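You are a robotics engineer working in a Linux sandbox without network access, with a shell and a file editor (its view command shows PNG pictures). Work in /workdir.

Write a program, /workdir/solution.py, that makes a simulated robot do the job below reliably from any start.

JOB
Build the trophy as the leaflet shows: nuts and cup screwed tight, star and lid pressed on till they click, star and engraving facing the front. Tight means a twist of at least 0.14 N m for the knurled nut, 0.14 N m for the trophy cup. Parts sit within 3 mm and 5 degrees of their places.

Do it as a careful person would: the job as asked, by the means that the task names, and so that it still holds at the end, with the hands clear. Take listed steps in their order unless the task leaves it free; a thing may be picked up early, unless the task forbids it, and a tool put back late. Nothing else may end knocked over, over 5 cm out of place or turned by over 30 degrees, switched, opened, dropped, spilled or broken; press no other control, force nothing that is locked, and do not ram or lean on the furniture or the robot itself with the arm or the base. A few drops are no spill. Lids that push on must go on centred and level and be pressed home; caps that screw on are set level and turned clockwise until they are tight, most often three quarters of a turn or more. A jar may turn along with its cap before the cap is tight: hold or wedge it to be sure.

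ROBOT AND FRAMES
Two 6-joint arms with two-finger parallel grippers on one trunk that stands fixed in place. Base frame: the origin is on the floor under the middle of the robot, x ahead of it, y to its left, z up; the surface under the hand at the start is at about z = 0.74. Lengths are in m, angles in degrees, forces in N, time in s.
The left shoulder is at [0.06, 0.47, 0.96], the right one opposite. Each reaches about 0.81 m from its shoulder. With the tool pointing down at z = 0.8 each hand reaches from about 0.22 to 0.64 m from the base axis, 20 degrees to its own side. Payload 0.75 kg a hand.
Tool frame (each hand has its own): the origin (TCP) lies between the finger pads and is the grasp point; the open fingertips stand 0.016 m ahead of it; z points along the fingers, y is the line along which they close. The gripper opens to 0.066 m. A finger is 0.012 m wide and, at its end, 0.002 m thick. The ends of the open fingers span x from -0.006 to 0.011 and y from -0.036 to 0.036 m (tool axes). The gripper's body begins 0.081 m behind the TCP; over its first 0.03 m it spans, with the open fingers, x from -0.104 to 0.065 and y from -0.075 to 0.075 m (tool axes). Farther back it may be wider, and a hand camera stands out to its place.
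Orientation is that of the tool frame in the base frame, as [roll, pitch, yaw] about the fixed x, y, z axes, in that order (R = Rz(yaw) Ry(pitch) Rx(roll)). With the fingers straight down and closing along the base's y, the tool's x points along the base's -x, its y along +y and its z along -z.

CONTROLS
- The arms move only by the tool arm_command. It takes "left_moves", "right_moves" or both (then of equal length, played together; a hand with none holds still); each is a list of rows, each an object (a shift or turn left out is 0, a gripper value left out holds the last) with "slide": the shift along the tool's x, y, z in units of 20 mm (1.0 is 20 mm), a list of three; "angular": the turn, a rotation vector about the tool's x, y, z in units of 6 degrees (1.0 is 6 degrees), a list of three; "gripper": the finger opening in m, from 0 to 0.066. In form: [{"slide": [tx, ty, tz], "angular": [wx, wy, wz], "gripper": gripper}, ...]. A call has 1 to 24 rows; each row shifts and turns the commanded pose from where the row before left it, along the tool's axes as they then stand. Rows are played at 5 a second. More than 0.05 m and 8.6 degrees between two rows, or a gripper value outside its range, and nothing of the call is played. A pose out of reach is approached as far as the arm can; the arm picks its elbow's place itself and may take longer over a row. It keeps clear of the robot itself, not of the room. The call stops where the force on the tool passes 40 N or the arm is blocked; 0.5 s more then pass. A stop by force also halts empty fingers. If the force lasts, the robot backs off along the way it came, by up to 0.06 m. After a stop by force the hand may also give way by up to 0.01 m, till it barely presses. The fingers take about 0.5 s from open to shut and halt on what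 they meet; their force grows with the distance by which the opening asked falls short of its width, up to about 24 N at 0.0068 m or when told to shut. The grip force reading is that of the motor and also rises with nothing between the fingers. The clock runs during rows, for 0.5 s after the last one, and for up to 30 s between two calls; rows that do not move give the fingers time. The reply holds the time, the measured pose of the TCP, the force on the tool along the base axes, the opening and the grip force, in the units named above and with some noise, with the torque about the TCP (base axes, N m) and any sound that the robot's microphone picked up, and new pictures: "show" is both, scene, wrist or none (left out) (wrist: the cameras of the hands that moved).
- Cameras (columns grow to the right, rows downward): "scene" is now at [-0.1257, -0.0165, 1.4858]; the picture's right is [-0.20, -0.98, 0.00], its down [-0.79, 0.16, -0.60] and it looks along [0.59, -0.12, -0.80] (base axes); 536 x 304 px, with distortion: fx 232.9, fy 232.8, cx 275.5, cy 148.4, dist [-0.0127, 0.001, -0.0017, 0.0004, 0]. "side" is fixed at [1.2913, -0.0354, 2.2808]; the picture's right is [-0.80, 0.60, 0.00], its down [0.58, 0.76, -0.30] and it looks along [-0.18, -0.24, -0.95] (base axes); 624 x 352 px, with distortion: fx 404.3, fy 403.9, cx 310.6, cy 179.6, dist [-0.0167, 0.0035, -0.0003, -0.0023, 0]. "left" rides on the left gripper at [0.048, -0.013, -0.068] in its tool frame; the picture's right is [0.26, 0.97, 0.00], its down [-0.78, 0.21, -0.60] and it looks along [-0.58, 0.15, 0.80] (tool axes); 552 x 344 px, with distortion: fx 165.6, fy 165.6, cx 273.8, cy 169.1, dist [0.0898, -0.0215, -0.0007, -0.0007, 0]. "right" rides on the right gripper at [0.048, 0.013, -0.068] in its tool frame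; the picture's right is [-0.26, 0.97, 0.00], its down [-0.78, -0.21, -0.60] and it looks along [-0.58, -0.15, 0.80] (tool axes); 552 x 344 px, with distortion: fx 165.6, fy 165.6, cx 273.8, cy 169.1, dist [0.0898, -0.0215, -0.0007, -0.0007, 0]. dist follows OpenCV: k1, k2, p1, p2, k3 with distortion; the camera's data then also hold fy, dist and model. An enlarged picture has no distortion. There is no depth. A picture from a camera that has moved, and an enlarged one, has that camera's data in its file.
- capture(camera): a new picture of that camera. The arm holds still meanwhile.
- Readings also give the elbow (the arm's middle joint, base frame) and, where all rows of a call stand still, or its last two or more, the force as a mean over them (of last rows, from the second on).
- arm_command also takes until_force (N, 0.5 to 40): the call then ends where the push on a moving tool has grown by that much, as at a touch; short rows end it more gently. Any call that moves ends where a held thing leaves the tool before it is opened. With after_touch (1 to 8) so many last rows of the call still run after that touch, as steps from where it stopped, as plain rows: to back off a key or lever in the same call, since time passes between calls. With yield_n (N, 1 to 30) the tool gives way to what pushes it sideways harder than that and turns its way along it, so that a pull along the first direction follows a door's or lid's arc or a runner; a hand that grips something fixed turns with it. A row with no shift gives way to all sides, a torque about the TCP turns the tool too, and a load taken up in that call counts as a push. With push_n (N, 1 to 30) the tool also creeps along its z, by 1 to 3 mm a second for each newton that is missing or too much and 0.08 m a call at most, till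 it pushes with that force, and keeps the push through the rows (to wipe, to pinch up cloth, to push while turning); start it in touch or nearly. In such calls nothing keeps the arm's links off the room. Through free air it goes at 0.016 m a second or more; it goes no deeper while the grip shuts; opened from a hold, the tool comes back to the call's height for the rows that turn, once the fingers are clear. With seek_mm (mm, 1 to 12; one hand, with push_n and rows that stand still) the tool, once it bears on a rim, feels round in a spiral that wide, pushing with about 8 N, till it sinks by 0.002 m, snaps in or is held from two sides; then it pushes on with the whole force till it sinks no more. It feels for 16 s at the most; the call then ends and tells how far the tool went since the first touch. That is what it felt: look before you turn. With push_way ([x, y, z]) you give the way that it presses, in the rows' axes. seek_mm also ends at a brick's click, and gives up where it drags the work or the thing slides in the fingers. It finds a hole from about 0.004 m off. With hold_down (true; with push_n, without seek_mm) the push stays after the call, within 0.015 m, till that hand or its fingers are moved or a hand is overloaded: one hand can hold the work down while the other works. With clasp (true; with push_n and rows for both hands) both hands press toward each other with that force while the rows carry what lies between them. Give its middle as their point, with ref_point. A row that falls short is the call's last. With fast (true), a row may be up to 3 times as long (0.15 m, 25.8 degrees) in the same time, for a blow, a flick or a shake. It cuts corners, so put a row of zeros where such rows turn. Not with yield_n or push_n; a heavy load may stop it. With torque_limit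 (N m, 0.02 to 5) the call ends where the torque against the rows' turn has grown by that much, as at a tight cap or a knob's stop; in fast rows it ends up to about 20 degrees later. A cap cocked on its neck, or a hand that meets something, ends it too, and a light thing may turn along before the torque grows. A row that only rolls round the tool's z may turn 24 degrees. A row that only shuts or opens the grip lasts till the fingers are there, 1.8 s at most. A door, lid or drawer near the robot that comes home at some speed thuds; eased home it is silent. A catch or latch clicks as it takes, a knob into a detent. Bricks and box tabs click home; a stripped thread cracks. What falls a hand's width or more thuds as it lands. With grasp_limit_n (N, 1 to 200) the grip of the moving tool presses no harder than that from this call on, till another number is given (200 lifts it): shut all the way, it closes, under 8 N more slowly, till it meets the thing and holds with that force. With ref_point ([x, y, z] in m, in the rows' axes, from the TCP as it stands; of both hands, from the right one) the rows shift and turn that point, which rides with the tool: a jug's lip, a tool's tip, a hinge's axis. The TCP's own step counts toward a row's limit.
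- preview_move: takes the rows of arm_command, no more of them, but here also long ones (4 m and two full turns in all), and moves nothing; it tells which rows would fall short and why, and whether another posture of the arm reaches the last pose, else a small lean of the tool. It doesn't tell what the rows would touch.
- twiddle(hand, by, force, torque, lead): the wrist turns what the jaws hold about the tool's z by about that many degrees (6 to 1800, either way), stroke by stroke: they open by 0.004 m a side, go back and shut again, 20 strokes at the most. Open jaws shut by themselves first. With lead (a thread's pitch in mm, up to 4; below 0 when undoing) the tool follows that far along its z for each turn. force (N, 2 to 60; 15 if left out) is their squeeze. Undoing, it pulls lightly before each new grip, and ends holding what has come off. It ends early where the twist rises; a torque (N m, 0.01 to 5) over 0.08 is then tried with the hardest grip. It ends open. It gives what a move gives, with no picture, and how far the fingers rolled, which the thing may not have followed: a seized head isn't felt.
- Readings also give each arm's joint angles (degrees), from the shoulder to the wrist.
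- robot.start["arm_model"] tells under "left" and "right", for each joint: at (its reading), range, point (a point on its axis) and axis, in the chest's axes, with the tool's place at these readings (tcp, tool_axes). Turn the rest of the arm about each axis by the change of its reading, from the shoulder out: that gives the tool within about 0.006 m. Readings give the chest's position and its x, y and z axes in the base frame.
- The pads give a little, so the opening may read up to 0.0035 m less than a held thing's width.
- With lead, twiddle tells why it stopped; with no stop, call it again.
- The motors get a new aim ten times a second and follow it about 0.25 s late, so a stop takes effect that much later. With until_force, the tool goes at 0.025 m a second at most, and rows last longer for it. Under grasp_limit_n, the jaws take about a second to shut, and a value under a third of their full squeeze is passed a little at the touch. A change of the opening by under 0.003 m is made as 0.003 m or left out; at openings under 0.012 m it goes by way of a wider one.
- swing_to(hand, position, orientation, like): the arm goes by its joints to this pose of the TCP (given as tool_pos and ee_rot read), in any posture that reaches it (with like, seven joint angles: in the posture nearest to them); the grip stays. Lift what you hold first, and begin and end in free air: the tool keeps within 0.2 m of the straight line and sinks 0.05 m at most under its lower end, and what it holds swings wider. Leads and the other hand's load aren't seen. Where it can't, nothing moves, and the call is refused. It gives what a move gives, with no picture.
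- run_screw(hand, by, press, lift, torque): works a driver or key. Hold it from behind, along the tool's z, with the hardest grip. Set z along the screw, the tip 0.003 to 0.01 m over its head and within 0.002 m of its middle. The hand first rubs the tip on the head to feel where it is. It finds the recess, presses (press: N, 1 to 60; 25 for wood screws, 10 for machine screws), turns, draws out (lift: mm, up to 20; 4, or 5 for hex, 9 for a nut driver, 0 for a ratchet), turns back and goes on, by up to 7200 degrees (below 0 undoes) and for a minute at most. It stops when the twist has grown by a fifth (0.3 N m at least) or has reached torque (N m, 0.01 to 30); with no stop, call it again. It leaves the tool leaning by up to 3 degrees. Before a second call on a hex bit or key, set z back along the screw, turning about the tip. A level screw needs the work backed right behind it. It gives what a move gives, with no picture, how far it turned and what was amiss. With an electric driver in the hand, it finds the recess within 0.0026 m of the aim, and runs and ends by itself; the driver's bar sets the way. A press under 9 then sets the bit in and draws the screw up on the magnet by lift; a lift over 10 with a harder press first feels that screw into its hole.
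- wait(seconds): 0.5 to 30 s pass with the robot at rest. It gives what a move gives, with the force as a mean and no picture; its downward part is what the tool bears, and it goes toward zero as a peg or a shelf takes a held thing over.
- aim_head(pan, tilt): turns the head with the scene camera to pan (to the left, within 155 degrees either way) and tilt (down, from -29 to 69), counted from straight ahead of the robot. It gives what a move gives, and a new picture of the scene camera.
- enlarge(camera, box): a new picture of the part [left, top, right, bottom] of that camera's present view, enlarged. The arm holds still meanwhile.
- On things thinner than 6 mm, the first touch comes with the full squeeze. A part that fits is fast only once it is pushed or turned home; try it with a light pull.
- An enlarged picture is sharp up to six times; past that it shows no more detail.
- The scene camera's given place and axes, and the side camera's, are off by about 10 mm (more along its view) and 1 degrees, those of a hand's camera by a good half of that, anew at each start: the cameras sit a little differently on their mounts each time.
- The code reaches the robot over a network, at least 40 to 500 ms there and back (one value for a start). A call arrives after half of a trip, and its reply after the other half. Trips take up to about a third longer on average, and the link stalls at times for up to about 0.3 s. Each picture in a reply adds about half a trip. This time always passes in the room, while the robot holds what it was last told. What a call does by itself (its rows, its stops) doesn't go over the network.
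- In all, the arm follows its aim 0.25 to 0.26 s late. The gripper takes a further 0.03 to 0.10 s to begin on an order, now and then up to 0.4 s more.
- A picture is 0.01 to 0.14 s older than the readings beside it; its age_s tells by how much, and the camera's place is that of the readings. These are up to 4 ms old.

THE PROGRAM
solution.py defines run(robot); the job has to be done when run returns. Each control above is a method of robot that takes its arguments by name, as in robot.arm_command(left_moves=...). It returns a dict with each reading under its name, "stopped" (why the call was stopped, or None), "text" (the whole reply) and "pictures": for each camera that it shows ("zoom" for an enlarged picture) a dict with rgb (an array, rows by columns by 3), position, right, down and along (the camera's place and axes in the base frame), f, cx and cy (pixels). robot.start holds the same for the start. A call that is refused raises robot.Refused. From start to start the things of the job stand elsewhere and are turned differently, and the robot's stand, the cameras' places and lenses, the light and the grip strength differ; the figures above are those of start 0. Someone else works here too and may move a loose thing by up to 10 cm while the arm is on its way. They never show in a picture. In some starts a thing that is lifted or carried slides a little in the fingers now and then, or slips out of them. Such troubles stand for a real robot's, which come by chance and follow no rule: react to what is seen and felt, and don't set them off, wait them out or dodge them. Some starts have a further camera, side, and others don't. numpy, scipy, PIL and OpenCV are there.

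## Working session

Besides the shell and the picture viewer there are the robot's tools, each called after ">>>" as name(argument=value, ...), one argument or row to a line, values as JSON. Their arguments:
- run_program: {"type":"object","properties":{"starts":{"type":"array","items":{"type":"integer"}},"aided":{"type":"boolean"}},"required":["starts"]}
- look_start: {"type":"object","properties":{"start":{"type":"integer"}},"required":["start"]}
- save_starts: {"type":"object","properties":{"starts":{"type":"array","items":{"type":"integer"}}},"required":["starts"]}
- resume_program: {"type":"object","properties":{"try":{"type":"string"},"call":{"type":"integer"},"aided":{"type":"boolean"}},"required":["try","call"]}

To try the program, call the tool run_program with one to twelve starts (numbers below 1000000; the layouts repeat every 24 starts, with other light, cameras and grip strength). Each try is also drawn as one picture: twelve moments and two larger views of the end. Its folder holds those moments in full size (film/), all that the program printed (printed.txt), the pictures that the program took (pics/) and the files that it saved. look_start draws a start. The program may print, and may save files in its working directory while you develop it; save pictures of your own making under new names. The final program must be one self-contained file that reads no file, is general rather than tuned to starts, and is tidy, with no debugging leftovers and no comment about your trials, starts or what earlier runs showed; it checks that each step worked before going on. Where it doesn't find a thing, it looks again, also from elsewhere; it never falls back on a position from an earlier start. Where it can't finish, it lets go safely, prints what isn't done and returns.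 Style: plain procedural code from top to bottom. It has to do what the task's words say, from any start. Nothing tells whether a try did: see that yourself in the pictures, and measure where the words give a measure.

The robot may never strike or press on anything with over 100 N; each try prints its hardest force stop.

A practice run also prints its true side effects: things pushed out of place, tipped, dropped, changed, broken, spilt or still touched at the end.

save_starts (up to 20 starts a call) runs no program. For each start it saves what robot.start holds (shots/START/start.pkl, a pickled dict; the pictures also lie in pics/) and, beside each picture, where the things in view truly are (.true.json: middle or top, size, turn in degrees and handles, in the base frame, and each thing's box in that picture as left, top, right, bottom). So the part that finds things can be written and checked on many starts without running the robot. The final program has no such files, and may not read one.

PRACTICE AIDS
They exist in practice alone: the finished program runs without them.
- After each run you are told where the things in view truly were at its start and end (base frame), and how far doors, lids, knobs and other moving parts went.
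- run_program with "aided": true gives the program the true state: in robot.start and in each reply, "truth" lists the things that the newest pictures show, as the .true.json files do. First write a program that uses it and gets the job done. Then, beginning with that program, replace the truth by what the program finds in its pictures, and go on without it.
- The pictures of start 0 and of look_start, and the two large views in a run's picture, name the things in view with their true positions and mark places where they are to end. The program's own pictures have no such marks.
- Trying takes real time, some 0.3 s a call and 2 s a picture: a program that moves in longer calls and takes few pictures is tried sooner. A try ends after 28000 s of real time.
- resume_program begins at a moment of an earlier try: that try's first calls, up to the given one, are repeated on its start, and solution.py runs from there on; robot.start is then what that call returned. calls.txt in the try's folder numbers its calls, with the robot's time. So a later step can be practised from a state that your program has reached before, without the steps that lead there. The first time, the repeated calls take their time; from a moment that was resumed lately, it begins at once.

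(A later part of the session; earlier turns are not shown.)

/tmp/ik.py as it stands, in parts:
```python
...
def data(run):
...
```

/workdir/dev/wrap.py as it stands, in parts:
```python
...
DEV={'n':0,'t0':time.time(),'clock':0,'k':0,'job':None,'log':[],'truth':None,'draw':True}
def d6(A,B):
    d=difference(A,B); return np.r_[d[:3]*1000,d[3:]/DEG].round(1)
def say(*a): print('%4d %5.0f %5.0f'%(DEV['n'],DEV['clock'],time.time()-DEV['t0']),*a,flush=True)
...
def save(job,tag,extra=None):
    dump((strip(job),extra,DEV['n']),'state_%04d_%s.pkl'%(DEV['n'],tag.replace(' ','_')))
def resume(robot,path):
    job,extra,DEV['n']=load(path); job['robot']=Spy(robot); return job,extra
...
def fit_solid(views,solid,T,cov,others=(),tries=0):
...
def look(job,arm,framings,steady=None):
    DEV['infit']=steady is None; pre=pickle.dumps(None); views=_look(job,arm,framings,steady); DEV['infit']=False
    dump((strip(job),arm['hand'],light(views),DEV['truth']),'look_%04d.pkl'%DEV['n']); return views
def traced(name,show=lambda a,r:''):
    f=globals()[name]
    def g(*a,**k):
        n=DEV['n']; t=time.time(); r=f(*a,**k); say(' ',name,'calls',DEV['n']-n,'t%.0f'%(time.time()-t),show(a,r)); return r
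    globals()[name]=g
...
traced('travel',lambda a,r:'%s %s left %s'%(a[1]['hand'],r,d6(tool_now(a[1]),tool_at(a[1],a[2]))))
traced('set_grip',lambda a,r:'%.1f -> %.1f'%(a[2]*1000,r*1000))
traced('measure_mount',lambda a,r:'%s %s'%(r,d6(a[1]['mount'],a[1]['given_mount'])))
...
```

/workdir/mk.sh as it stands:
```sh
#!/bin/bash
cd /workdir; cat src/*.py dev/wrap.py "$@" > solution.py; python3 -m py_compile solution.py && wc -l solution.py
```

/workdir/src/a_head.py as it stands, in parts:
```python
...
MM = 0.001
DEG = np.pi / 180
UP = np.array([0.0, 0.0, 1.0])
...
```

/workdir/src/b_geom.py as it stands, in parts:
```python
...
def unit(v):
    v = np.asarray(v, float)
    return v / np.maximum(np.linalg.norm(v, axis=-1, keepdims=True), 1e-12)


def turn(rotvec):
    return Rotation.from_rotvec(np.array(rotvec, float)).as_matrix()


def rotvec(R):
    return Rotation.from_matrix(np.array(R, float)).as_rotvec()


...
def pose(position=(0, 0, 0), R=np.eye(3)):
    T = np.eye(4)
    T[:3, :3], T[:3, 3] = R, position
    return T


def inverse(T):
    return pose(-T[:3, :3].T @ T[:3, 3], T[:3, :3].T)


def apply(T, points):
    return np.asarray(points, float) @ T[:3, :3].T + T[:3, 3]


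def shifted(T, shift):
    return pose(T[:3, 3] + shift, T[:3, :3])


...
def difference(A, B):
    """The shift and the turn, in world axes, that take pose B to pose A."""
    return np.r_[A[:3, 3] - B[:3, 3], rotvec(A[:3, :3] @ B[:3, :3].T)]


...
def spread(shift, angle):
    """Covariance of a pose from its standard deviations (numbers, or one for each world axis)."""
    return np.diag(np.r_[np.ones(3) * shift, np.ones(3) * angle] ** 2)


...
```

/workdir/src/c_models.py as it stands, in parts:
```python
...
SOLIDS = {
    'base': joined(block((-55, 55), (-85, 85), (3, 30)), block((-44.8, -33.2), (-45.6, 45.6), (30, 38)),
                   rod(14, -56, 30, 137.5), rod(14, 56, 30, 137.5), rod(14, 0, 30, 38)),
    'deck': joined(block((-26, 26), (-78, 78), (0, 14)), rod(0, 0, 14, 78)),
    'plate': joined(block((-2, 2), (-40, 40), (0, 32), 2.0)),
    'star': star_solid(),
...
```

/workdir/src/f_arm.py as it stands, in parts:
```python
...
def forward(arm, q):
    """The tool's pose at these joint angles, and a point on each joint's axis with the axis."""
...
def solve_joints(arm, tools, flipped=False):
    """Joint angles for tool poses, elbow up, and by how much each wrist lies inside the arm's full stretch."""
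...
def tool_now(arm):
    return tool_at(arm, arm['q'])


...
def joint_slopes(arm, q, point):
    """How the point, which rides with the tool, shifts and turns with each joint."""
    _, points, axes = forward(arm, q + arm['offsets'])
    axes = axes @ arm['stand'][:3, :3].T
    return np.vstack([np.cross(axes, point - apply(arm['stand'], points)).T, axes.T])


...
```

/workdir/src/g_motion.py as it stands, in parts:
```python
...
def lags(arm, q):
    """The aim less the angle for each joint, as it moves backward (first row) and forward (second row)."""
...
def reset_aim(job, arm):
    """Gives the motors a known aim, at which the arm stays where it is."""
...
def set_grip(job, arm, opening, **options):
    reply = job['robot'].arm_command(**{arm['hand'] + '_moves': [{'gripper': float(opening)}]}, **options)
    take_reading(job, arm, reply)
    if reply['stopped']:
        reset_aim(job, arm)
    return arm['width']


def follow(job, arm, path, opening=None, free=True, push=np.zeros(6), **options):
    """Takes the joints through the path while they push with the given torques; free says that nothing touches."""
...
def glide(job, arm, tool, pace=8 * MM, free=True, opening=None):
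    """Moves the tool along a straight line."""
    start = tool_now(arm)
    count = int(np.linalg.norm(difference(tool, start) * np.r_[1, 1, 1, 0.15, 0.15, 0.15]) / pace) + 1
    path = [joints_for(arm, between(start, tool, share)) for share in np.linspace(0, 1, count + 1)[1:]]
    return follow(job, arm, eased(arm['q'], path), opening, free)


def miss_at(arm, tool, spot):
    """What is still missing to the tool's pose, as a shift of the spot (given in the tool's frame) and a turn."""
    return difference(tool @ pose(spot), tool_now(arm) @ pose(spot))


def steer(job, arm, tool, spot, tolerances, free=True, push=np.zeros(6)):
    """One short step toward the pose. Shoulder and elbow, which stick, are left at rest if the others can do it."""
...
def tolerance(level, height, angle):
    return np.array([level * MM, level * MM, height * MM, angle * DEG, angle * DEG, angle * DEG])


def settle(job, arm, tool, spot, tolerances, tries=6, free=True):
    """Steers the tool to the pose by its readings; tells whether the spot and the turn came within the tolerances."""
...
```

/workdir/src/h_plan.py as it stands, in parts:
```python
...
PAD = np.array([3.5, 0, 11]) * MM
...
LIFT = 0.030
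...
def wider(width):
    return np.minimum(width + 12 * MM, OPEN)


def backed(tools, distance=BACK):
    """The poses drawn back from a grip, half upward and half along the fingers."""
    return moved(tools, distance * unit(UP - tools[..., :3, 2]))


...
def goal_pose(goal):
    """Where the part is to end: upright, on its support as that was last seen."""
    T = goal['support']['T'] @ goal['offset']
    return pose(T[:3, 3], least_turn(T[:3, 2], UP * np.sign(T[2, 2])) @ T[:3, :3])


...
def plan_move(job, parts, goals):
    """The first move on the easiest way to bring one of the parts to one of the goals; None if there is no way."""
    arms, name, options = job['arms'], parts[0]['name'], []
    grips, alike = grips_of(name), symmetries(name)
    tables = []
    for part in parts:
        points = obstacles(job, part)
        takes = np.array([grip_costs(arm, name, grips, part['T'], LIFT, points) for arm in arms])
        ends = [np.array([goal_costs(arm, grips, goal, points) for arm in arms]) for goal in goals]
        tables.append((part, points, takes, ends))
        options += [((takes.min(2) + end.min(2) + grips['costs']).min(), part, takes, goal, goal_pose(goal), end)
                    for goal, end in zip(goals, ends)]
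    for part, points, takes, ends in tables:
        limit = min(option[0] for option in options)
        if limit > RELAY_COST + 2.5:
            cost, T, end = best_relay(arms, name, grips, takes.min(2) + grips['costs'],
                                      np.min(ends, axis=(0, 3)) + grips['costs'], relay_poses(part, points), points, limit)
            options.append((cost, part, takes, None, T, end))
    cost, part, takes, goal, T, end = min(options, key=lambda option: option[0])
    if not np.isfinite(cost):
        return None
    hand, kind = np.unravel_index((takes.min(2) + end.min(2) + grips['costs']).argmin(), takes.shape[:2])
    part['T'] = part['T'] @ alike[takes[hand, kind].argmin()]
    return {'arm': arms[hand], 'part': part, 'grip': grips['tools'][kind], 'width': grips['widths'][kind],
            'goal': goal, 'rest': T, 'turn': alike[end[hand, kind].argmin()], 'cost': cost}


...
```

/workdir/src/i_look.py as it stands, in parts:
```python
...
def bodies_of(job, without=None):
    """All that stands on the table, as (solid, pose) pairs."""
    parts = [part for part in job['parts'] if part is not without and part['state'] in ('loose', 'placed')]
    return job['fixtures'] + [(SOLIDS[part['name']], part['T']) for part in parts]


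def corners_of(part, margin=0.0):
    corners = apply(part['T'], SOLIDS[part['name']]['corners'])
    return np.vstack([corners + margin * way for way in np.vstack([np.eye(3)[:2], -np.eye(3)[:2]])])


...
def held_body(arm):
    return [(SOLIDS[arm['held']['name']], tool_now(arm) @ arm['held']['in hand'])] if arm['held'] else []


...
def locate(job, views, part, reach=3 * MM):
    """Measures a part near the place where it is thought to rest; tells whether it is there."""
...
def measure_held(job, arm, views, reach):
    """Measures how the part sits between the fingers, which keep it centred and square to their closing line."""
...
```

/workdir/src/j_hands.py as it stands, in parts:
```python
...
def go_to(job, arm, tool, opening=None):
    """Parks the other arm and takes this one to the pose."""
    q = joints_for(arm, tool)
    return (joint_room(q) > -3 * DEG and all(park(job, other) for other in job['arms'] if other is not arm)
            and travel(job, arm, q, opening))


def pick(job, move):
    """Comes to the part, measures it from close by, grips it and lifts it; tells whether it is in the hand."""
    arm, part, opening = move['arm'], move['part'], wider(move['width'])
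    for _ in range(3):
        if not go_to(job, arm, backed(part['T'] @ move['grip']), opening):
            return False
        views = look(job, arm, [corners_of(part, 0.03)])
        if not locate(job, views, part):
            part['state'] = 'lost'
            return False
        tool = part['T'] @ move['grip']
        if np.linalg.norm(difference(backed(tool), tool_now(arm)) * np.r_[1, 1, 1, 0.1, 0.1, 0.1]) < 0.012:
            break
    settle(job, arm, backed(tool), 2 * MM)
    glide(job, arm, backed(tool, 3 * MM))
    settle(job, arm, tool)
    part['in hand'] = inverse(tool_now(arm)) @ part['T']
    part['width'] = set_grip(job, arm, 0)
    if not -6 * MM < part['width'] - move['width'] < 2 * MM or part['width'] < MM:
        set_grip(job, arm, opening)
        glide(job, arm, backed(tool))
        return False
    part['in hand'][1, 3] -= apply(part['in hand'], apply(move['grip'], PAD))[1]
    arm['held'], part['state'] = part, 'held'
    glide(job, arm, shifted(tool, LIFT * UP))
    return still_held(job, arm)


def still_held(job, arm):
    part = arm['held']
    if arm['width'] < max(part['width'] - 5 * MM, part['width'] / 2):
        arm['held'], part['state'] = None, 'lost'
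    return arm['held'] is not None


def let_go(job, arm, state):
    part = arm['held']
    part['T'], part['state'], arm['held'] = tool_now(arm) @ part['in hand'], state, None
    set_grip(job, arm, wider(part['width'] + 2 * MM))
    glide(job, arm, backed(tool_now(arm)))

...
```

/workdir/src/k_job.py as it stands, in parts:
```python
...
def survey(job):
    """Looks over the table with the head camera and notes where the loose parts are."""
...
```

```bash
cd /workdir && cat > /tmp/ik2.py <<'E'
import sys; sys.path.insert(0,'/tmp')
from ik import *
from math import *
def fk(q):
    T,P,A=forward(a,q); return T,np.vstack([np.cross(A,T[:3,3]-P).T,A.T])
sets=[]
for run in ('020_start2','018_start2'):
    D=data(run); D=D[1:]
    # linearise per call
    sets.append([(aims,j,fk(aims[-1])[1]) for n,aims,j,q in D])
def sim(D,w,lam,tp,tr,ticks,gain=1,iters=30,minit=0):
    W=np.array([1,1,1,w,w,w]); r=np.zeros(6); last=D[0][0][-1]; q=D[0][1].copy(); P=[];O=[]
    band=np.array([.12,1.25,.35,.12,.2,.1])*DEG; sag=np.array([0,1.8,.4,-.3,0,0])*DEG
    for aims,j,J in D[1:]:
        Jw=J*W[:,None]; K=gain*Jw.T@np.linalg.solve(Jw@Jw.T+lam**2*np.eye(6),Jw)
        for aim in aims:
            for t in range(ticks):
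                r=r-(aim-last)/ticks
                for it in range(iters):
                    e=J@r
                    if it>=minit and e[:3]@e[:3]<tp*tp and e[3:]@e[3:]<tr*tr: break
                    r=r-K@r
            last=aim; q=np.clip(q,aim+r+sag-band,aim+r+sag+band)
        P.append(q-last); O.append(j-last)
    P=np.array(P)/DEG; O=np.array(O)/DEG; E=O-P
    return E.std(0)
print('none',[sim(D,1,.001,1e-5,1e-5,1) for D in sets])
rng=np.random.default_rng(0); res=[]
import itertools
t=time.time()
for w,lam,tp,tr,ticks in itertools.product((.1,.2,.3,.5,1),(.01,.02,.05,.1,.2),(.001,.0015,.002,.003),(.005,.008,.01,.02),(1,2)):
    e=[sim(D,w,lam,tp,tr,ticks) for D in sets]; res.append((sum(x[[0,2,3,4,5]]@x[[0,2,3,4,5]] for x in e),w,lam,tp,tr,ticks,e))
res.sort(key=lambda x:x[0])
for r in res[:10]: print(*r)
print(time.time()-t)
E
python3 /tmp/ik2.py
```

```text
none [array([0.11, 0.23, 0.29, 0.37, 0.2 , 0.39]), array([0.05, 0.05, 0.08, 0.27, 0.13, 0.28])]
0.6122966089771198 1 0.01 0.001 0.008 2 [array([0.1 , 0.23, 0.29, 0.37, 0.2 , 0.39]), array([0.05, 0.05, 0.08, 0.29, 0.13, 0.28])]
0.6123890069365115 1 0.01 0.001 0.01 2 [array([0.1 , 0.23, 0.29, 0.37, 0.2 , 0.39]), array([0.05, 0.05, 0.08, 0.29, 0.13, 0.28])]
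0.6126748496543374 1 0.01 0.0015 0.008 2 [array([0.1 , 0.23, 0.29, 0.37, 0.2 , 0.38]), array([0.06, 0.05, 0.08, 0.29, 0.13, 0.28])]
0.6135978928793475 0.5 0.01 0.001 0.008 2 [array([0.1 , 0.23, 0.29, 0.37, 0.2 , 0.39]), array([0.05, 0.05, 0.08, 0.29, 0.13, 0.28])]
0.613703543276314 0.5 0.01 0.001 0.01 2 [array([0.1 , 0.23, 0.29, 0.37, 0.2 , 0.39]), array([0.05, 0.05, 0.08, 0.29, 0.13, 0.28])]
0.6142146243358381 0.5 0.01 0.0015 0.008 2 [array([0.1 , 0.23, 0.29, 0.38, 0.2 , 0.38]), array([0.06, 0.05, 0.08, 0.29, 0.13, 0.28])]
0.6152633106100457 1 0.01 0.001 0.005 2 [array([0.1 , 0.23, 0.29, 0.37, 0.2 , 0.39]), array([0.05, 0.05, 0.08, 0.29, 0.14, 0.28])]
0.6154881583618094 1 0.01 0.0015 0.005 2 [array([0.1 , 0.23, 0.29, 0.37, 0.2 , 0.38]), array([0.06, 0.05, 0.08, 0.29, 0.14, 0.28])]
0.6162347589748196 0.5 0.01 0.001 0.005 2 [array([0.1 , 0.23, 0.29, 0.37, 0.2 , 0.39]), array([0.05, 0.05, 0.08, 0.29, 0.14, 0.28])]
0.6165352850123214 0.5 0.01 0.0015 0.005 2 [array([0.1 , 0.23, 0.29, 0.37, 0.2 , 0.38]), array([0.06, 0.05, 0.08, 0.29, 0.14, 0.28])]
4.895475625991821
```

```bash
cd /workdir && cat > /tmp/ik3.py <<'E'
import sys; sys.path.insert(0,'/tmp')
from ik import *
sets=[data(r)[1:] for r in ('020_start2','018_start2')]
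def ortho(M):
    U,S,V=np.linalg.svd(M); return U@V
def rq(x,s): return np.round(np.array(x)/s)*s if s else np.array(x)
ROT={'none':lambda R,s:R,'euler':lambda R,s:Rotation.from_euler('xyz',rq(Rotation.from_matrix(R).as_euler('xyz',degrees=True),s),degrees=True).as_matrix(),
 'quat':lambda R,s:Rotation.from_quat(rq(Rotation.from_matrix(R).as_quat(),s/100)).as_matrix(),'mat':lambda R,s:ortho(rq(R,s/100)),'rv':lambda R,s:turn(rq(rotvec(R),s/100)),
 'zx':lambda R,s:(lambda z,x:np.c_[unit(x-z*(x@z)),np.cross(z,unit(x-z*(x@z))),z])(unit(rq(R[:,2],s/100)),rq(R[:,0],s/100)),
 'zy':lambda R,s:(lambda z,y:np.c_[np.cross(unit(y-z*(y@z)),z),unit(y-z*(y@z)),z])(unit(rq(R[:,2],s/100)),rq(R[:,1],s/100))}
def sim(D,f):
    q=D[0][2].copy(); E=[]
    band=np.array([.12,1.25,.35,.12,.2,.1])*DEG; sag=np.array([0,1.8,.4,-.3,0,0])*DEG
    for n,aims,j,_ in D[1:]:
        x=solve_joints(a,f(forward(a,aims[-1])[0]))[0]; q=np.clip(q,x+sag-band,x+sag+band); E.append(j-q)
    return (np.array(E)/DEG).std(0)
res=[]
for k,g in ROT.items():
    for s in (.1,.25,.5,1,2) if k!='none' else (0,):
        for p in (0,.0005,.001,.002):
            e=[sim(D,lambda T:pose(rq(T[:3,3],p),g(T[:3,:3],s))) for D in sets]; res.append((sum(x[[0,2,3,4,5]]@x[[0,2,3,4,5]] for x in e),k,s,p,e))
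res.sort(key=lambda x:x[0])
for r in res[:8]: print(*r)
E
python3 /tmp/ik3.py
```

```text
0.5408863310780299 zy 0.1 0.0005 [array([0.11, 0.24, 0.28, 0.37, 0.21, 0.38]), array([0.05, 0.05, 0.1 , 0.24, 0.13, 0.21])]
0.5412425439933171 quat 0.1 0.0005 [array([0.11, 0.23, 0.28, 0.37, 0.2 , 0.37]), array([0.05, 0.05, 0.1 , 0.24, 0.12, 0.23])]
0.5423569999142351 zx 0.1 0.0005 [array([0.11, 0.24, 0.28, 0.37, 0.21, 0.38]), array([0.05, 0.05, 0.1 , 0.24, 0.13, 0.21])]
0.5503643273846592 mat 0.1 0.0005 [array([0.11, 0.24, 0.28, 0.37, 0.21, 0.38]), array([0.05, 0.05, 0.1 , 0.24, 0.13, 0.22])]
0.5507251765867528 rv 0.1 0.0005 [array([0.11, 0.24, 0.28, 0.36, 0.2 , 0.37]), array([0.05, 0.05, 0.1 , 0.25, 0.13, 0.25])]
0.5510208201090834 zy 0.1 0.001 [array([0.11, 0.22, 0.29, 0.36, 0.21, 0.37]), array([0.05, 0.05, 0.11, 0.25, 0.13, 0.22])]
0.5570528433626925 zx 0.1 0.001 [array([0.11, 0.22, 0.29, 0.36, 0.21, 0.37]), array([0.05, 0.05, 0.11, 0.25, 0.13, 0.23])]
0.5583811331719883 quat 0.1 0 [array([0.11, 0.22, 0.29, 0.37, 0.2 , 0.38]), array([0.05, 0.05, 0.09, 0.24, 0.12, 0.24])]
```

```bash
cd /workdir
python3 - <<'E'
s=open('src/j_hands.py').read()
head=s[:s.index('def pick(job, move):')]
body='''def pick(job, move):
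    """Comes to the part, measures it from close by, grips it and lifts it; tells whether it is in the hand."""
    arm, part, opening = move['arm'], move['part'], move['opening']
    for _ in range(3):
        if not go_to(job, arm, backed(part['T'] @ move['grip']), opening):
            return False
        views = look(job, arm, [corners_of(part, 0.045)])
        if not locate(job, views, part):
            part['state'] = 'lost'
            return False
        tool = part['T'] @ move['grip']
        if np.linalg.norm(difference(backed(tool), tool_now(arm)) * np.r_[1, 1, 1, 0.1, 0.1, 0.1]) < 0.008:
            break
    part['in hand'] = inverse(move['grip'])
    if not take_hold(job, arm, part, tool, move['width'], opening):
        return False
    glide(job, arm, shifted(tool_now(arm), LIFT * UP))
    return still_held(job, arm)


def take_hold(job, arm, part, tool, width, opening, **options):
    """Goes in from the backed pose and shuts the fingers on the part; backs out again if they miss it."""
    glide(job, arm, backed(tool, 12 * MM))
    settle(job, arm, backed(tool, 12 * MM), PAD, tolerance(1.2, 1.5, 1.5), 3)
    glide(job, arm, tool, 4 * MM, False)
    settle(job, arm, tool, PAD, tolerance(1.3, 1.3, 2), 3, False)
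    part['in hand'] = inverse(tool_now(arm)) @ part['T']
    part['width'] = set_grip(job, arm, 0, **options)
    if not -6 * MM < part['width'] - width < 2 * MM or part['width'] < MM:
        set_grip(job, arm, opening)
        glide(job, arm, backed(tool))
        return False
    part['in hand'][1, 3] -= apply(part['in hand'], apply(inverse(part['T']) @ tool, PAD))[1]
    arm['held'], part['state'] = part, 'held'
    return True


def still_held(job, arm):
    part = arm['held']
    if arm['width'] < max(part['width'] - 5 * MM, part['width'] / 2):
        arm['held'], part['state'] = None, 'lost'
    return arm['held'] is not None


def let_go(job, arm, T, state):
    """Opens the fingers and draws the hand back from the part, which now rests at pose T."""
    part, tool = arm['held'], tool_now(arm)
    part['T'], part['state'], arm['held'] = T, state, None
    follow(job, arm, [arm['q']], free=False)
    set_grip(job, arm, wider(part['width'] + 2 * MM))
    glide(job, arm, backed(tool))


def carry(job, arm, T):
    """Carries the held part to pose T; tells whether it got there and is still in the hand."""
    return go_to(job, arm, T @ inverse(arm['held']['in hand'])) and still_held(job, arm)


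def height_over(arm, seat):
    """How far the held part is above its seat, which is a pose of the tool."""
    return -miss_at(arm, seat, arm['held']['spot'])[2]


def bear_down(job, arm, seat, force, offset=np.zeros(3)):
    """Pushes the held part straight down, at the height where it is, and steers it over the seat."""
    tool = shifted(seat, offset + height_over(arm, seat) * UP)
    steer(job, arm, tool, arm['held']['spot'], tolerance(0.7, 1.5, 1.3), False, np.r_[-force * UP, 0, 0, 0])
    return height_over(arm, seat)


def lower(job, arm, seat):
    """Lowers the held part to its seat, centres it just above and lets it bear lightly; gives the height left."""
    spot = arm['held']['spot']
    if height_over(arm, seat) > 8 * MM:
        glide(job, arm, shifted(seat, 4 * MM * UP), 5 * MM, False)
    settle(job, arm, shifted(seat, 2.5 * MM * UP), spot, tolerance(0.9, 2, 1.3), 4, False)
    steer(job, arm, seat, spot, tolerance(0.6, 1, 1.3), False)
    return bear_down(job, arm, seat, 2) if height_over(arm, seat) > 0.7 * MM else height_over(arm, seat)


def seat_for(arm, T):
    """The pose of the tool that puts the held part at pose T; the part's lowest point is the spot to steer."""
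    part = arm['held']
    corners = apply(T, SOLIDS[part['name']]['corners'])
    lowest = corners[corners[:, 2] < corners[:, 2].min() + 0.5 * MM].mean(0)
    part['spot'] = apply(part['in hand'] @ inverse(T), lowest)
    return T @ inverse(part['in hand'])


def set_down(job, arm, T):
    """Sets the part down at pose T on the mat."""
    part = arm['held']
    if not carry(job, arm, shifted(T, LIFT * UP)):
        return False
    part['T'] = tool_now(arm) @ part['in hand']
    views = look(job, arm, [np.vstack([corners_of(part, 0.01), corners_of(dict(part, T=T), 0.03)])])
    measure_held(job, arm, views, 1.5 * MM)
    lower(job, arm, seat_for(arm, T))
    let_go(job, arm, T, 'loose')
    return True


def aim_at(job, arm, goal, turn):
    """Looks at the held part over its place; gives the pose of the tool in which the part would sit there."""
    part, support = arm['held'], goal['support']
    part['T'] = tool_now(arm) @ part['in hand']
    mouth = goal_pose(goal)[:3, 3] + goal['entry'] * UP
    close = np.vstack([corners_of(part, 6 * MM), mouth - 0.015 * UP])
    views = look(job, arm, [np.vstack([close, corners_of(job['base'], 0.03)]), close])
    if not measure_held(job, arm, views[1:], 1.5 * MM):
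        return None
    if support is not job['base']:
        fit = fit_solid(views, SOLIDS[support['name']], support['T'], spread([0.7 * MM, 0.7 * MM, 0.4 * MM], 0.3 * DEG),
                        bodies_of(job, support) + held_body(arm))
        support['T'] = fit['T'] if fit['share'] > 0.5 else support['T']
    return seat_for(arm, goal_pose(goal) @ turn)


def enter(job, arm, seat, entry):
    """Lowers the part from just over the mouth and feels round if it lands on the rim; tells whether it went in."""
    spot = arm['held']['spot']
    settle(job, arm, shifted(seat, (entry + 5 * MM) * UP), spot, tolerance(0.8, 2, 1.2))
    for level in entry + np.array([2, -1]) * MM:
        steer(job, arm, shifted(seat, level * UP), spot, tolerance(0.6, 1.5, 1.3), level > entry)
    for k in range(10):
        if height_over(arm, seat) < entry - 2.5 * MM:
            return True
        bear_down(job, arm, seat, 3, 0.8 * MM * max(k - 1, 0) ** 0.5 * np.array([np.cos(2.4 * k), np.sin(2.4 * k), 0]))
    return height_over(arm, seat) < entry - 2.5 * MM


def thread_on(job, arm, goal, turn):
    """Brings the held part over its place and lowers it till it has entered; gives the tool's pose at the seat."""
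    over = (goal['entry'] + 12 * MM) * UP
    if not carry(job, arm, shifted(goal_pose(goal) @ turn, over)):
        return None
    for _ in range(6):
        seat = aim_at(job, arm, goal, turn)
        if seat is None or not still_held(job, arm):
            return None
        near = np.linalg.norm(miss_at(arm, seat, arm['held']['spot']) * np.r_[1, 1, 0, 0.08, 0.08, 0.08]) < 6 * MM
        if near and enter(job, arm, seat, goal['entry']):
            return seat
        glide(job, arm, shifted(seat, over), 5 * MM)
    return None


'''
open('src/j_hands.py','w').write(head+body)
s=open('src/h_plan.py').read()
s=s.replace("'width': grips['widths'][kind],\n","'width': grips['widths'][kind],\n            'opening': wider(grips['widths'][kind]),\n")
open('src/h_plan.py','w').write(s)
s=open('dev/wrap.py').read()
s=s.replace("traced('set_grip'","""traced('bear_down',lambda a,r:'F%d at %s w %s'%(a[3],(-miss_at(a[1],a[2],a[1]['held']['spot'])*np.r_[1e3,1e3,1e3,1/DEG,1/DEG,1/DEG]).round(1),a[1]['wrench']))
traced('enter',lambda a,r:'%s at %s'%(r,(-miss_at(a[1],a[2],a[1]['held']['spot'])*np.r_[1e3,1e3,1e3,1/DEG,1/DEG,1/DEG]).round(1)))
traced('lower',lambda a,r:'at %s'%((-miss_at(a[1],a[2],a[1]['held']['spot'])*np.r_[1e3,1e3,1e3,1/DEG,1/DEG,1/DEG]).round(1)))
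traced('set_grip'""")
open('dev/wrap.py','w').write(s)
E
cat > dev/x2.py <<'E'
def bring(job,name):
    for n in range(5):
        goals=[g for g in job['goals'] if g['name']==name and not g['done']]
        m=plan_move(job,[p for p in job['parts'] if p['name']==name and p['state']=='loose'],goals)
        if not pick(job,m): say('pick failed'); survey(job); continue
        say('in hand',d6(m['part']['in hand'],inverse(m['grip'])))
        if m['goal']: return m
        set_down(job,m['arm'],m['rest']@m['turn'])
@guarded
def run(robot):
    job,_=resume(robot,'/workdir/runs/012_start2/state_0038_prepared.pkl')
    for a in job['arms']: a['trim']=np.zeros((2,6)); reset_aim(job,a)
    m=bring(job,'star'); arm=m['arm']; save(job,'lifted',m)
    seat=thread_on(job,arm,m['goal'],m['turn']); save(job,'entered',(m,seat))
    say('in hand',d6(m['part']['in hand'],inverse(m['grip'])))
    for F in (3,6,9,12,15,18,21,24,28,32,20,10):
        bear_down(job,arm,seat,F)
        J=joint_slopes(arm,arm['q'],tool_now(arm)[:3,3])
        say('     lag',(arm['aim']-arm['q']-lags(arm,arm['q']).mean(0))/DEG,'tau',J.T@arm['wrench'],job['clicks'])
    aim_at(job,arm,m['goal'],m['turn'])
    let_go(job,arm,goal_pose(m['goal'])@m['turn'],'placed'); v=look(job,arm,[corners_of(m['part'],.03)]); locate(job,v,m['part']); m['goal']['done']=True; save(job,'star')
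    say([t for t in DEV['truth'] if 'star' in t['name']])
E
./mk.sh dev/x2.py
```

```text
1755 solution.py
```

>>> resume_program(
  try="012_start2",
  call=38,
  aided=true,
)

```text
start 2: the program ran to its end; ended at 153 s after 49 calls; force stops 0; side effects: none; picture: runs/021_start2/film.png
truly, at the start (base frame, m): wide column foot middle [0.485, 0.141, 0.758], turned -177.0 degrees; tall column middle [0.564, -0.138, 0.787], turned -19.0 degrees; wide column foot middle [0.653, -0.117, 0.758], turned 136.0 degrees; tall column middle [0.371, 0.02, 0.775], turned 55.0 degrees; upper deck middle [0.64, 0.275, 0.799], turned -90.0 degrees; small riser middle [0.354, -0.313, 0.747], turned 4.0 degrees; short column middle [0.43, -0.186, 0.768], turned 136.0 degrees; flat collar middle [0.437, -0.425, 0.756], turned -36.0 degrees; engraved plate middle [0.545, 0.285, 0.768], turned -90.0 degrees; knurled nut middle [0.443, 0.202, 0.758], turned -22.0 degrees; knurled nut middle [0.45, -0.265, 0.758], turned -90.0 degrees; star ornament middle [0.352, 0.231, 0.749], turned -128.0 degrees; trophy cup middle [0.625, -0.238, 0.776], turned -163.0 degrees; trophy lid middle [0.645, -0.325, 0.771], turned -90.0 degrees; trophy base middle [0.51, -0.015, 0.821], turned -90.0 degrees
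truly, at the end (base frame, m): wide column foot middle [0.485, 0.141, 0.758], turned -177.0 degrees; tall column middle [0.564, -0.138, 0.787], turned -19.0 degrees; wide column foot middle [0.653, -0.117, 0.758], turned 136.0 degrees; tall column middle [0.371, 0.02, 0.775], turned 55.0 degrees; upper deck middle [0.64, 0.275, 0.799], turned -90.0 degrees; small riser middle [0.354, -0.313, 0.747], turned 4.0 degrees; short column middle [0.43, -0.186, 0.768], turned 136.0 degrees; flat collar middle [0.437, -0.425, 0.756], turned -36.0 degrees; engraved plate middle [0.545, 0.285, 0.768], turned -90.0 degrees; knurled nut middle [0.443, 0.202, 0.758], turned -22.0 degrees; knurled nut middle [0.45, -0.265, 0.758], turned -90.0 degrees; star ornament middle [0.524, -0.015, 0.813], turned 92.0 degrees; trophy cup middle [0.626, -0.241, 0.776], turned -135.0 degrees; trophy lid middle [0.645, -0.325, 0.771], turned -90.0 degrees; trophy base middle [0.51, -0.015, 0.821], turned -90.0 degrees; red job board middle [0.655, -0.015, 0.75], turned -90.0 degrees
0
  75   139   146   bear_down calls 1 t5 F18 at [-0.1 -0.2  1.6 -0.8  0.1 -1.1] w [ 6.2  -1.8  14.3  -0.16  0.02 -0.37]
  75   139   146      lag [-0.19  3.26  1.15 -1.24 -0.2  -0.19] tau [  1.79 -10.12  -6.67   1.91   0.81   0.04] 0
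  76   140   151   bear_down calls 1 t4 F21 at [-0.2 -0.3  1.4 -0.7 -0.  -1.3] w [ 4.3   0.4  16.2  -0.12 -0.19 -0.35]
  76   140   151      lag [-0.17  3.63  1.17 -1.78 -0.28  0.02] tau [  1.87 -10.97  -6.64   2.03   1.31   0.11] 0
  77   141   155   bear_down calls 1 t4 F24 at [-0.3 -0.3  1.3 -0.6  0.1 -1.3] w [ 6.3  -4.7  16.7  -0.01 -0.31 -0.1 ]
  77   141   155      lag [ 0.18  4.    1.42 -1.5  -0.34 -0.31] tau [  0.81 -12.11  -8.29   2.45   0.93   0.1 ] 0
  78   142   160   bear_down calls 1 t5 F28 at [-0.4 -0.3  0.9 -0.8  0.  -1.2] w [ 10.6  -11.2   16.3   -0.07  -0.34   0.08]
  78   142   160      lag [ 0.23  4.4   1.51 -2.3  -0.63  0.37] tau [  0.18 -13.15 -10.37   2.87   0.31  -0.04] 0
  79   144   165 TEXT heard: snap
  79   144   165 SOUND heard snap
  79   144   165   bear_down calls 1 t5 F32 at [-0.4 -0.4 -1.  -1.   0.3 -1.3] w [ 12.4  -11.2   19.1   -0.14  -0.2    0.11]
  79   144   165      lag [ 0.09  4.84  1.67 -2.32 -0.28  0.19] tau [  1.07 -15.14 -11.67   3.05   0.59  -0.14] 0
  80   145   170   bear_down calls 1 t5 F20 at [-0.3 -0.4 -1.1 -0.8  0.2 -1.5] w [ 4.7  -4.7  16.7  -0.07  0.02 -0.2 ]
  80   145   170      lag [ 0.16  3.55  1.08 -1.8  -0.13  0.04] tau [ -0.06 -11.87  -7.94   2.16   0.57   0.03] 0
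  81   146   176   bear_down calls 1 t6 F10 at [-0.3 -0.3 -0.9 -0.7  0.1 -1.6] w [ 1.6  -0.5  11.   -0.19  0.11 -0.21]
  81   146   176      lag [ 0.21  2.36  0.7  -0.86  0.05 -0.06] tau [ 0.31 -7.41 -4.46  1.13  0.54 -0.08] 0
  83   146   182    reg sh0.59 n202 su1 corr [ 0.1 -0.2 -0.2 -0.  -0.  -0.1] sd [0.1  0.13 0.11] tries 100 t0.1
  83   146   182    fit measure_held star sh0.76 n183 su3 moved [ 1.8 -0.6  1.6  0.2 -0.6  0.1] at [-129.3   -0.4   30.4] tilt 0.9 t0.1
  85   150   190   set_grip calls 1 t3 38.4 -> 38.4
  86   152   195   glide calls 1 t4 left [-1.  -0.2  0.  -0.1  0.2  0.1]
  87   152   196    reg sh0.78 n273 su0 corr [0.1 0.1 0.  0.  0.  0.1] sd [0.07 0.07 0.04] tries 100 t0.0
  87   152   196    fit locate star sh0.77 n287 su2 moved [-1.4 -0.1  0.7  0.1  0.   5.1] at [-132.     0.2   30.5] tilt 0.1 t0.0
  87   152   196 [{'name': 'star ornament', 'centre': [0.524, -0.015, 0.813], 'size': [0.04, 0.025, 0.061], 'yaw': 92.0, 'tilt': 0, 'foot_top_z': [0.782, 0.843]}]
  87   152   196 end
```

```bash
cd /workdir && cut -c1-220 runs/021_start2/printed.txt | head -45
```

```text
  40    72     4   plan_move calls 0 t1 == star left 4.7 h7 az-20 ln41 UP q[-50,27,139,138,28,32] -> az-12 ln59 q[-58,57,69,85,37,-113] 
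  41    78    10   travel calls 1 t6 right True left [ 0.7  0.1  0.3 -0.1  0.1  0. ]
  43    88    21   travel calls 2 t10 left True left [ 0.3 -0.1 -0.3  0.4  0.1 -0.3]
  44    88    22    reg sh0.96 n28 su2 corr [ 0.3  1.2  0.6  0.3 -0.1  0.2] sd [0.22 0.41 0.57] tries 279 t0.0
  44    88    22    fit locate star sh0.84 n291 su1 moved [ 0.   0.1  0.5  1.3 -2.3 -0.3] at [-278.8  228.2    3.4] tilt 100.9 t0.0
  45    91    24   glide calls 1 t3 left [-0.5 -0.5 -0.1 -0.1 -0.2 -0.4]
  45    91    24   settle calls 0 t0 True left [-0.5 -0.6 -0.1 -0.1 -0.2 -0.4]
  46    94    27   glide calls 1 t3 left [ 0.4  1.   0.1 -0.1 -0.1 -0.1]
  46    94    27   settle calls 0 t0 True left [ 0.4  1.   0.1 -0.1 -0.1 -0.1]
  47    95    29   set_grip calls 1 t2 0.0 -> 24.4
  48    97    33   glide calls 1 t4 left [-1.1  0.6 -0.2 -0.2  0.   0.3]
  48    97    33 in hand [ 0.3 -0.   0.   0.1 -0.2  0. ]
  50   109    54   travel calls 2 t21 left True left [ 0.9 -2.1  4.8 -0.7 -0.6  0.2]
  52   109    58    reg sh0.81 n551 su1 corr [ 0.4  0.1  0.   0.1 -0.   0.1] sd [0.05 0.08 0.03] tries 100 t0.1
  52   109    58    fit measure_held star sh0.75 n215 su1 moved [ 0.8 -0.1 -1.6 -0.1  0.7  0.1] at [-129.7   -1.5   52.7] tilt 0.6 t0.0
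  58   117    71   settle calls 6 t13 True left [ 0.2 -0.2 -0.3  0.1 -0.7  0.3]
  61   121    79   bear_down calls 1 t4 F3 at [-0.3 -0.1  7.6 -0.1  0.7 -0. ] w [ 1.8  -2.6   5.    0.   -0.08  0.23]
  62   122    84   bear_down calls 1 t4 F3 at [-0.3 -0.1  7.6  0.   0.5 -0.2] w [ 1.7  -3.7   5.7   0.08 -0.11  0.24]
  63   124    89   bear_down calls 1 t6 F3 at [-0.2 -0.1  7.5  0.1  0.5 -0.2] w [-3.7   5.4   8.1  -0.01 -0.19  0.02]
  64   125    94   bear_down calls 1 t4 F3 at [-0.1  0.   7.3  0.1  0.5 -0.2] w [ 1.9  -4.4   5.2  -0.16  0.   -0.13]
  65   126    98   bear_down calls 1 t5 F3 at [-0.3  0.1  7.3 -0.   0.5  0. ] w [ 8.1  -5.5   3.6  -0.32  0.09 -0.35]
  66   127   103   bear_down calls 1 t5 F3 at [ 0.1  0.1  6.6 -0.1  0.5 -0.2] w [ 1.4  -3.2   5.5   0.07 -0.06  0.25]
  67   129   108   bear_down calls 1 t5 F3 at [-0.3  0.3  6.6  0.1  0.2 -0.4] w [ 11.8  -12.4   -0.9   -0.29  -0.05  -0.44]
  68   130   112   bear_down calls 1 t4 F3 at [-0.5 -0.   6.4 -0.1 -0.  -0.5] w [ 2.7  -2.9   4.8   0.08 -0.16  0.22]
  69   131   118   bear_down calls 1 t5 F3 at [-0.1  0.1  3.8 -0.3  0.2 -1.1] w [-1.3   2.8   6.3  -0.13 -0.05 -0.21]
  69   131   118   enter calls 17 t60 True at [-0.1  0.1  3.8 -0.3  0.2 -1.1]
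  69   131   118 in hand [ 1.4 -0.   1.2  0.   0.5 -0.2]
  70   132   122   bear_down calls 1 t4 F3 at [-0.1  0.   3.8 -0.4  0.2 -1. ] w [ 6.   -6.3   3.7  -0.15  0.05 -0.15]
  70   132   122      lag [ 0.18  1.54  0.41 -0.31  0.26 -0.14] tau [-0.07 -3.81 -3.8   0.99 -0.56 -0.07] 0
  71   134   127   bear_down calls 1 t5 F6 at [-0.1 -0.1  3.5 -0.7  0.  -1. ] w [ 5.2  -6.3   4.9  -0.22 -0.01 -0.09]
  71   134   127      lag [ 0.2   1.85  0.38 -1.17  0.13  0.79] tau [-0.4  -4.62 -4.22  1.05 -0.47 -0.15] 0
  72   135   132   bear_down calls 1 t5 F9 at [-0.2 -0.   3.  -0.8  0.  -0.9] w [ 6.3  -7.4   6.   -0.03 -0.38  0.09]
  72   135   132      lag [ 0.18  2.21  0.64 -0.83  0.06  0.24] tau [-0.18 -5.6  -5.07  1.49 -0.09 -0.  ] 0
  73   136   137   bear_down calls 1 t5 F12 at [-0.1 -0.2  2.1 -1.1  0.1 -1. ] w [ 5.1  -3.9   9.9   0.02 -0.27  0.12]
  73   136   137      lag [ 0.13  2.53  0.81 -1.04 -0.39  0.32] tau [ 0.82 -7.46 -5.4   1.54  0.66  0.01] 0
  74   137   141   bear_down calls 1 t4 F15 at [ 0.  -0.2  1.8 -0.9  0.1 -1.1] w [ 4.8  -2.5  12.2  -0.25  0.11 -0.21]
  74   137   141      lag [ 0.17  2.92  0.97 -1.14 -0.03  0.13] tau [ 0.97 -8.77 -5.9   1.49  0.49 -0.14] 0
  75   139   146   bear_down calls 1 t5 F18 at [-0.1 -0.2  1.6 -0.8  0.1 -1.1] w [ 6.2  -1.8  14.3  -0.16  0.02 -0.37]
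  75   139   146      lag [-0.19  3.26  1.15 -1.24 -0.2  -0.19] tau [  1.79 -10.12  -6.67   1.91   0.81   0.04] 0
  76   140   151   bear_down calls 1 t4 F21 at [-0.2 -0.3  1.4 -0.7 -0.  -1.3] w [ 4.3   0.4  16.2  -0.12 -0.19 -0.35]
  76   140   151      lag [-0.17  3.63  1.17 -1.78 -0.28  0.02] tau [  1.87 -10.97  -6.64   2.03   1.31   0.11] 0
  77   141   155   bear_down calls 1 t4 F24 at [-0.3 -0.3  1.3 -0.6  0.1 -1.3] w [ 6.3  -4.7  16.7  -0.01 -0.31 -0.1 ]
  77   141   155      lag [ 0.18  4.    1.42 -1.5  -0.34 -0.31] tau [  0.81 -12.11  -8.29   2.45   0.93   0.1 ] 0
  78   142   160   bear_down calls 1 t5 F28 at [-0.4 -0.3  0.9 -0.8  0.  -1.2] w [ 10.6  -11.2   16.3   -0.07  -0.34   0.08]
  78   142   160      lag [ 0.23  4.4   1.51 -2.3  -0.63  0.37] tau [  0.18 -13.15 -10.37   2.87   0.31  -0.04] 0
```

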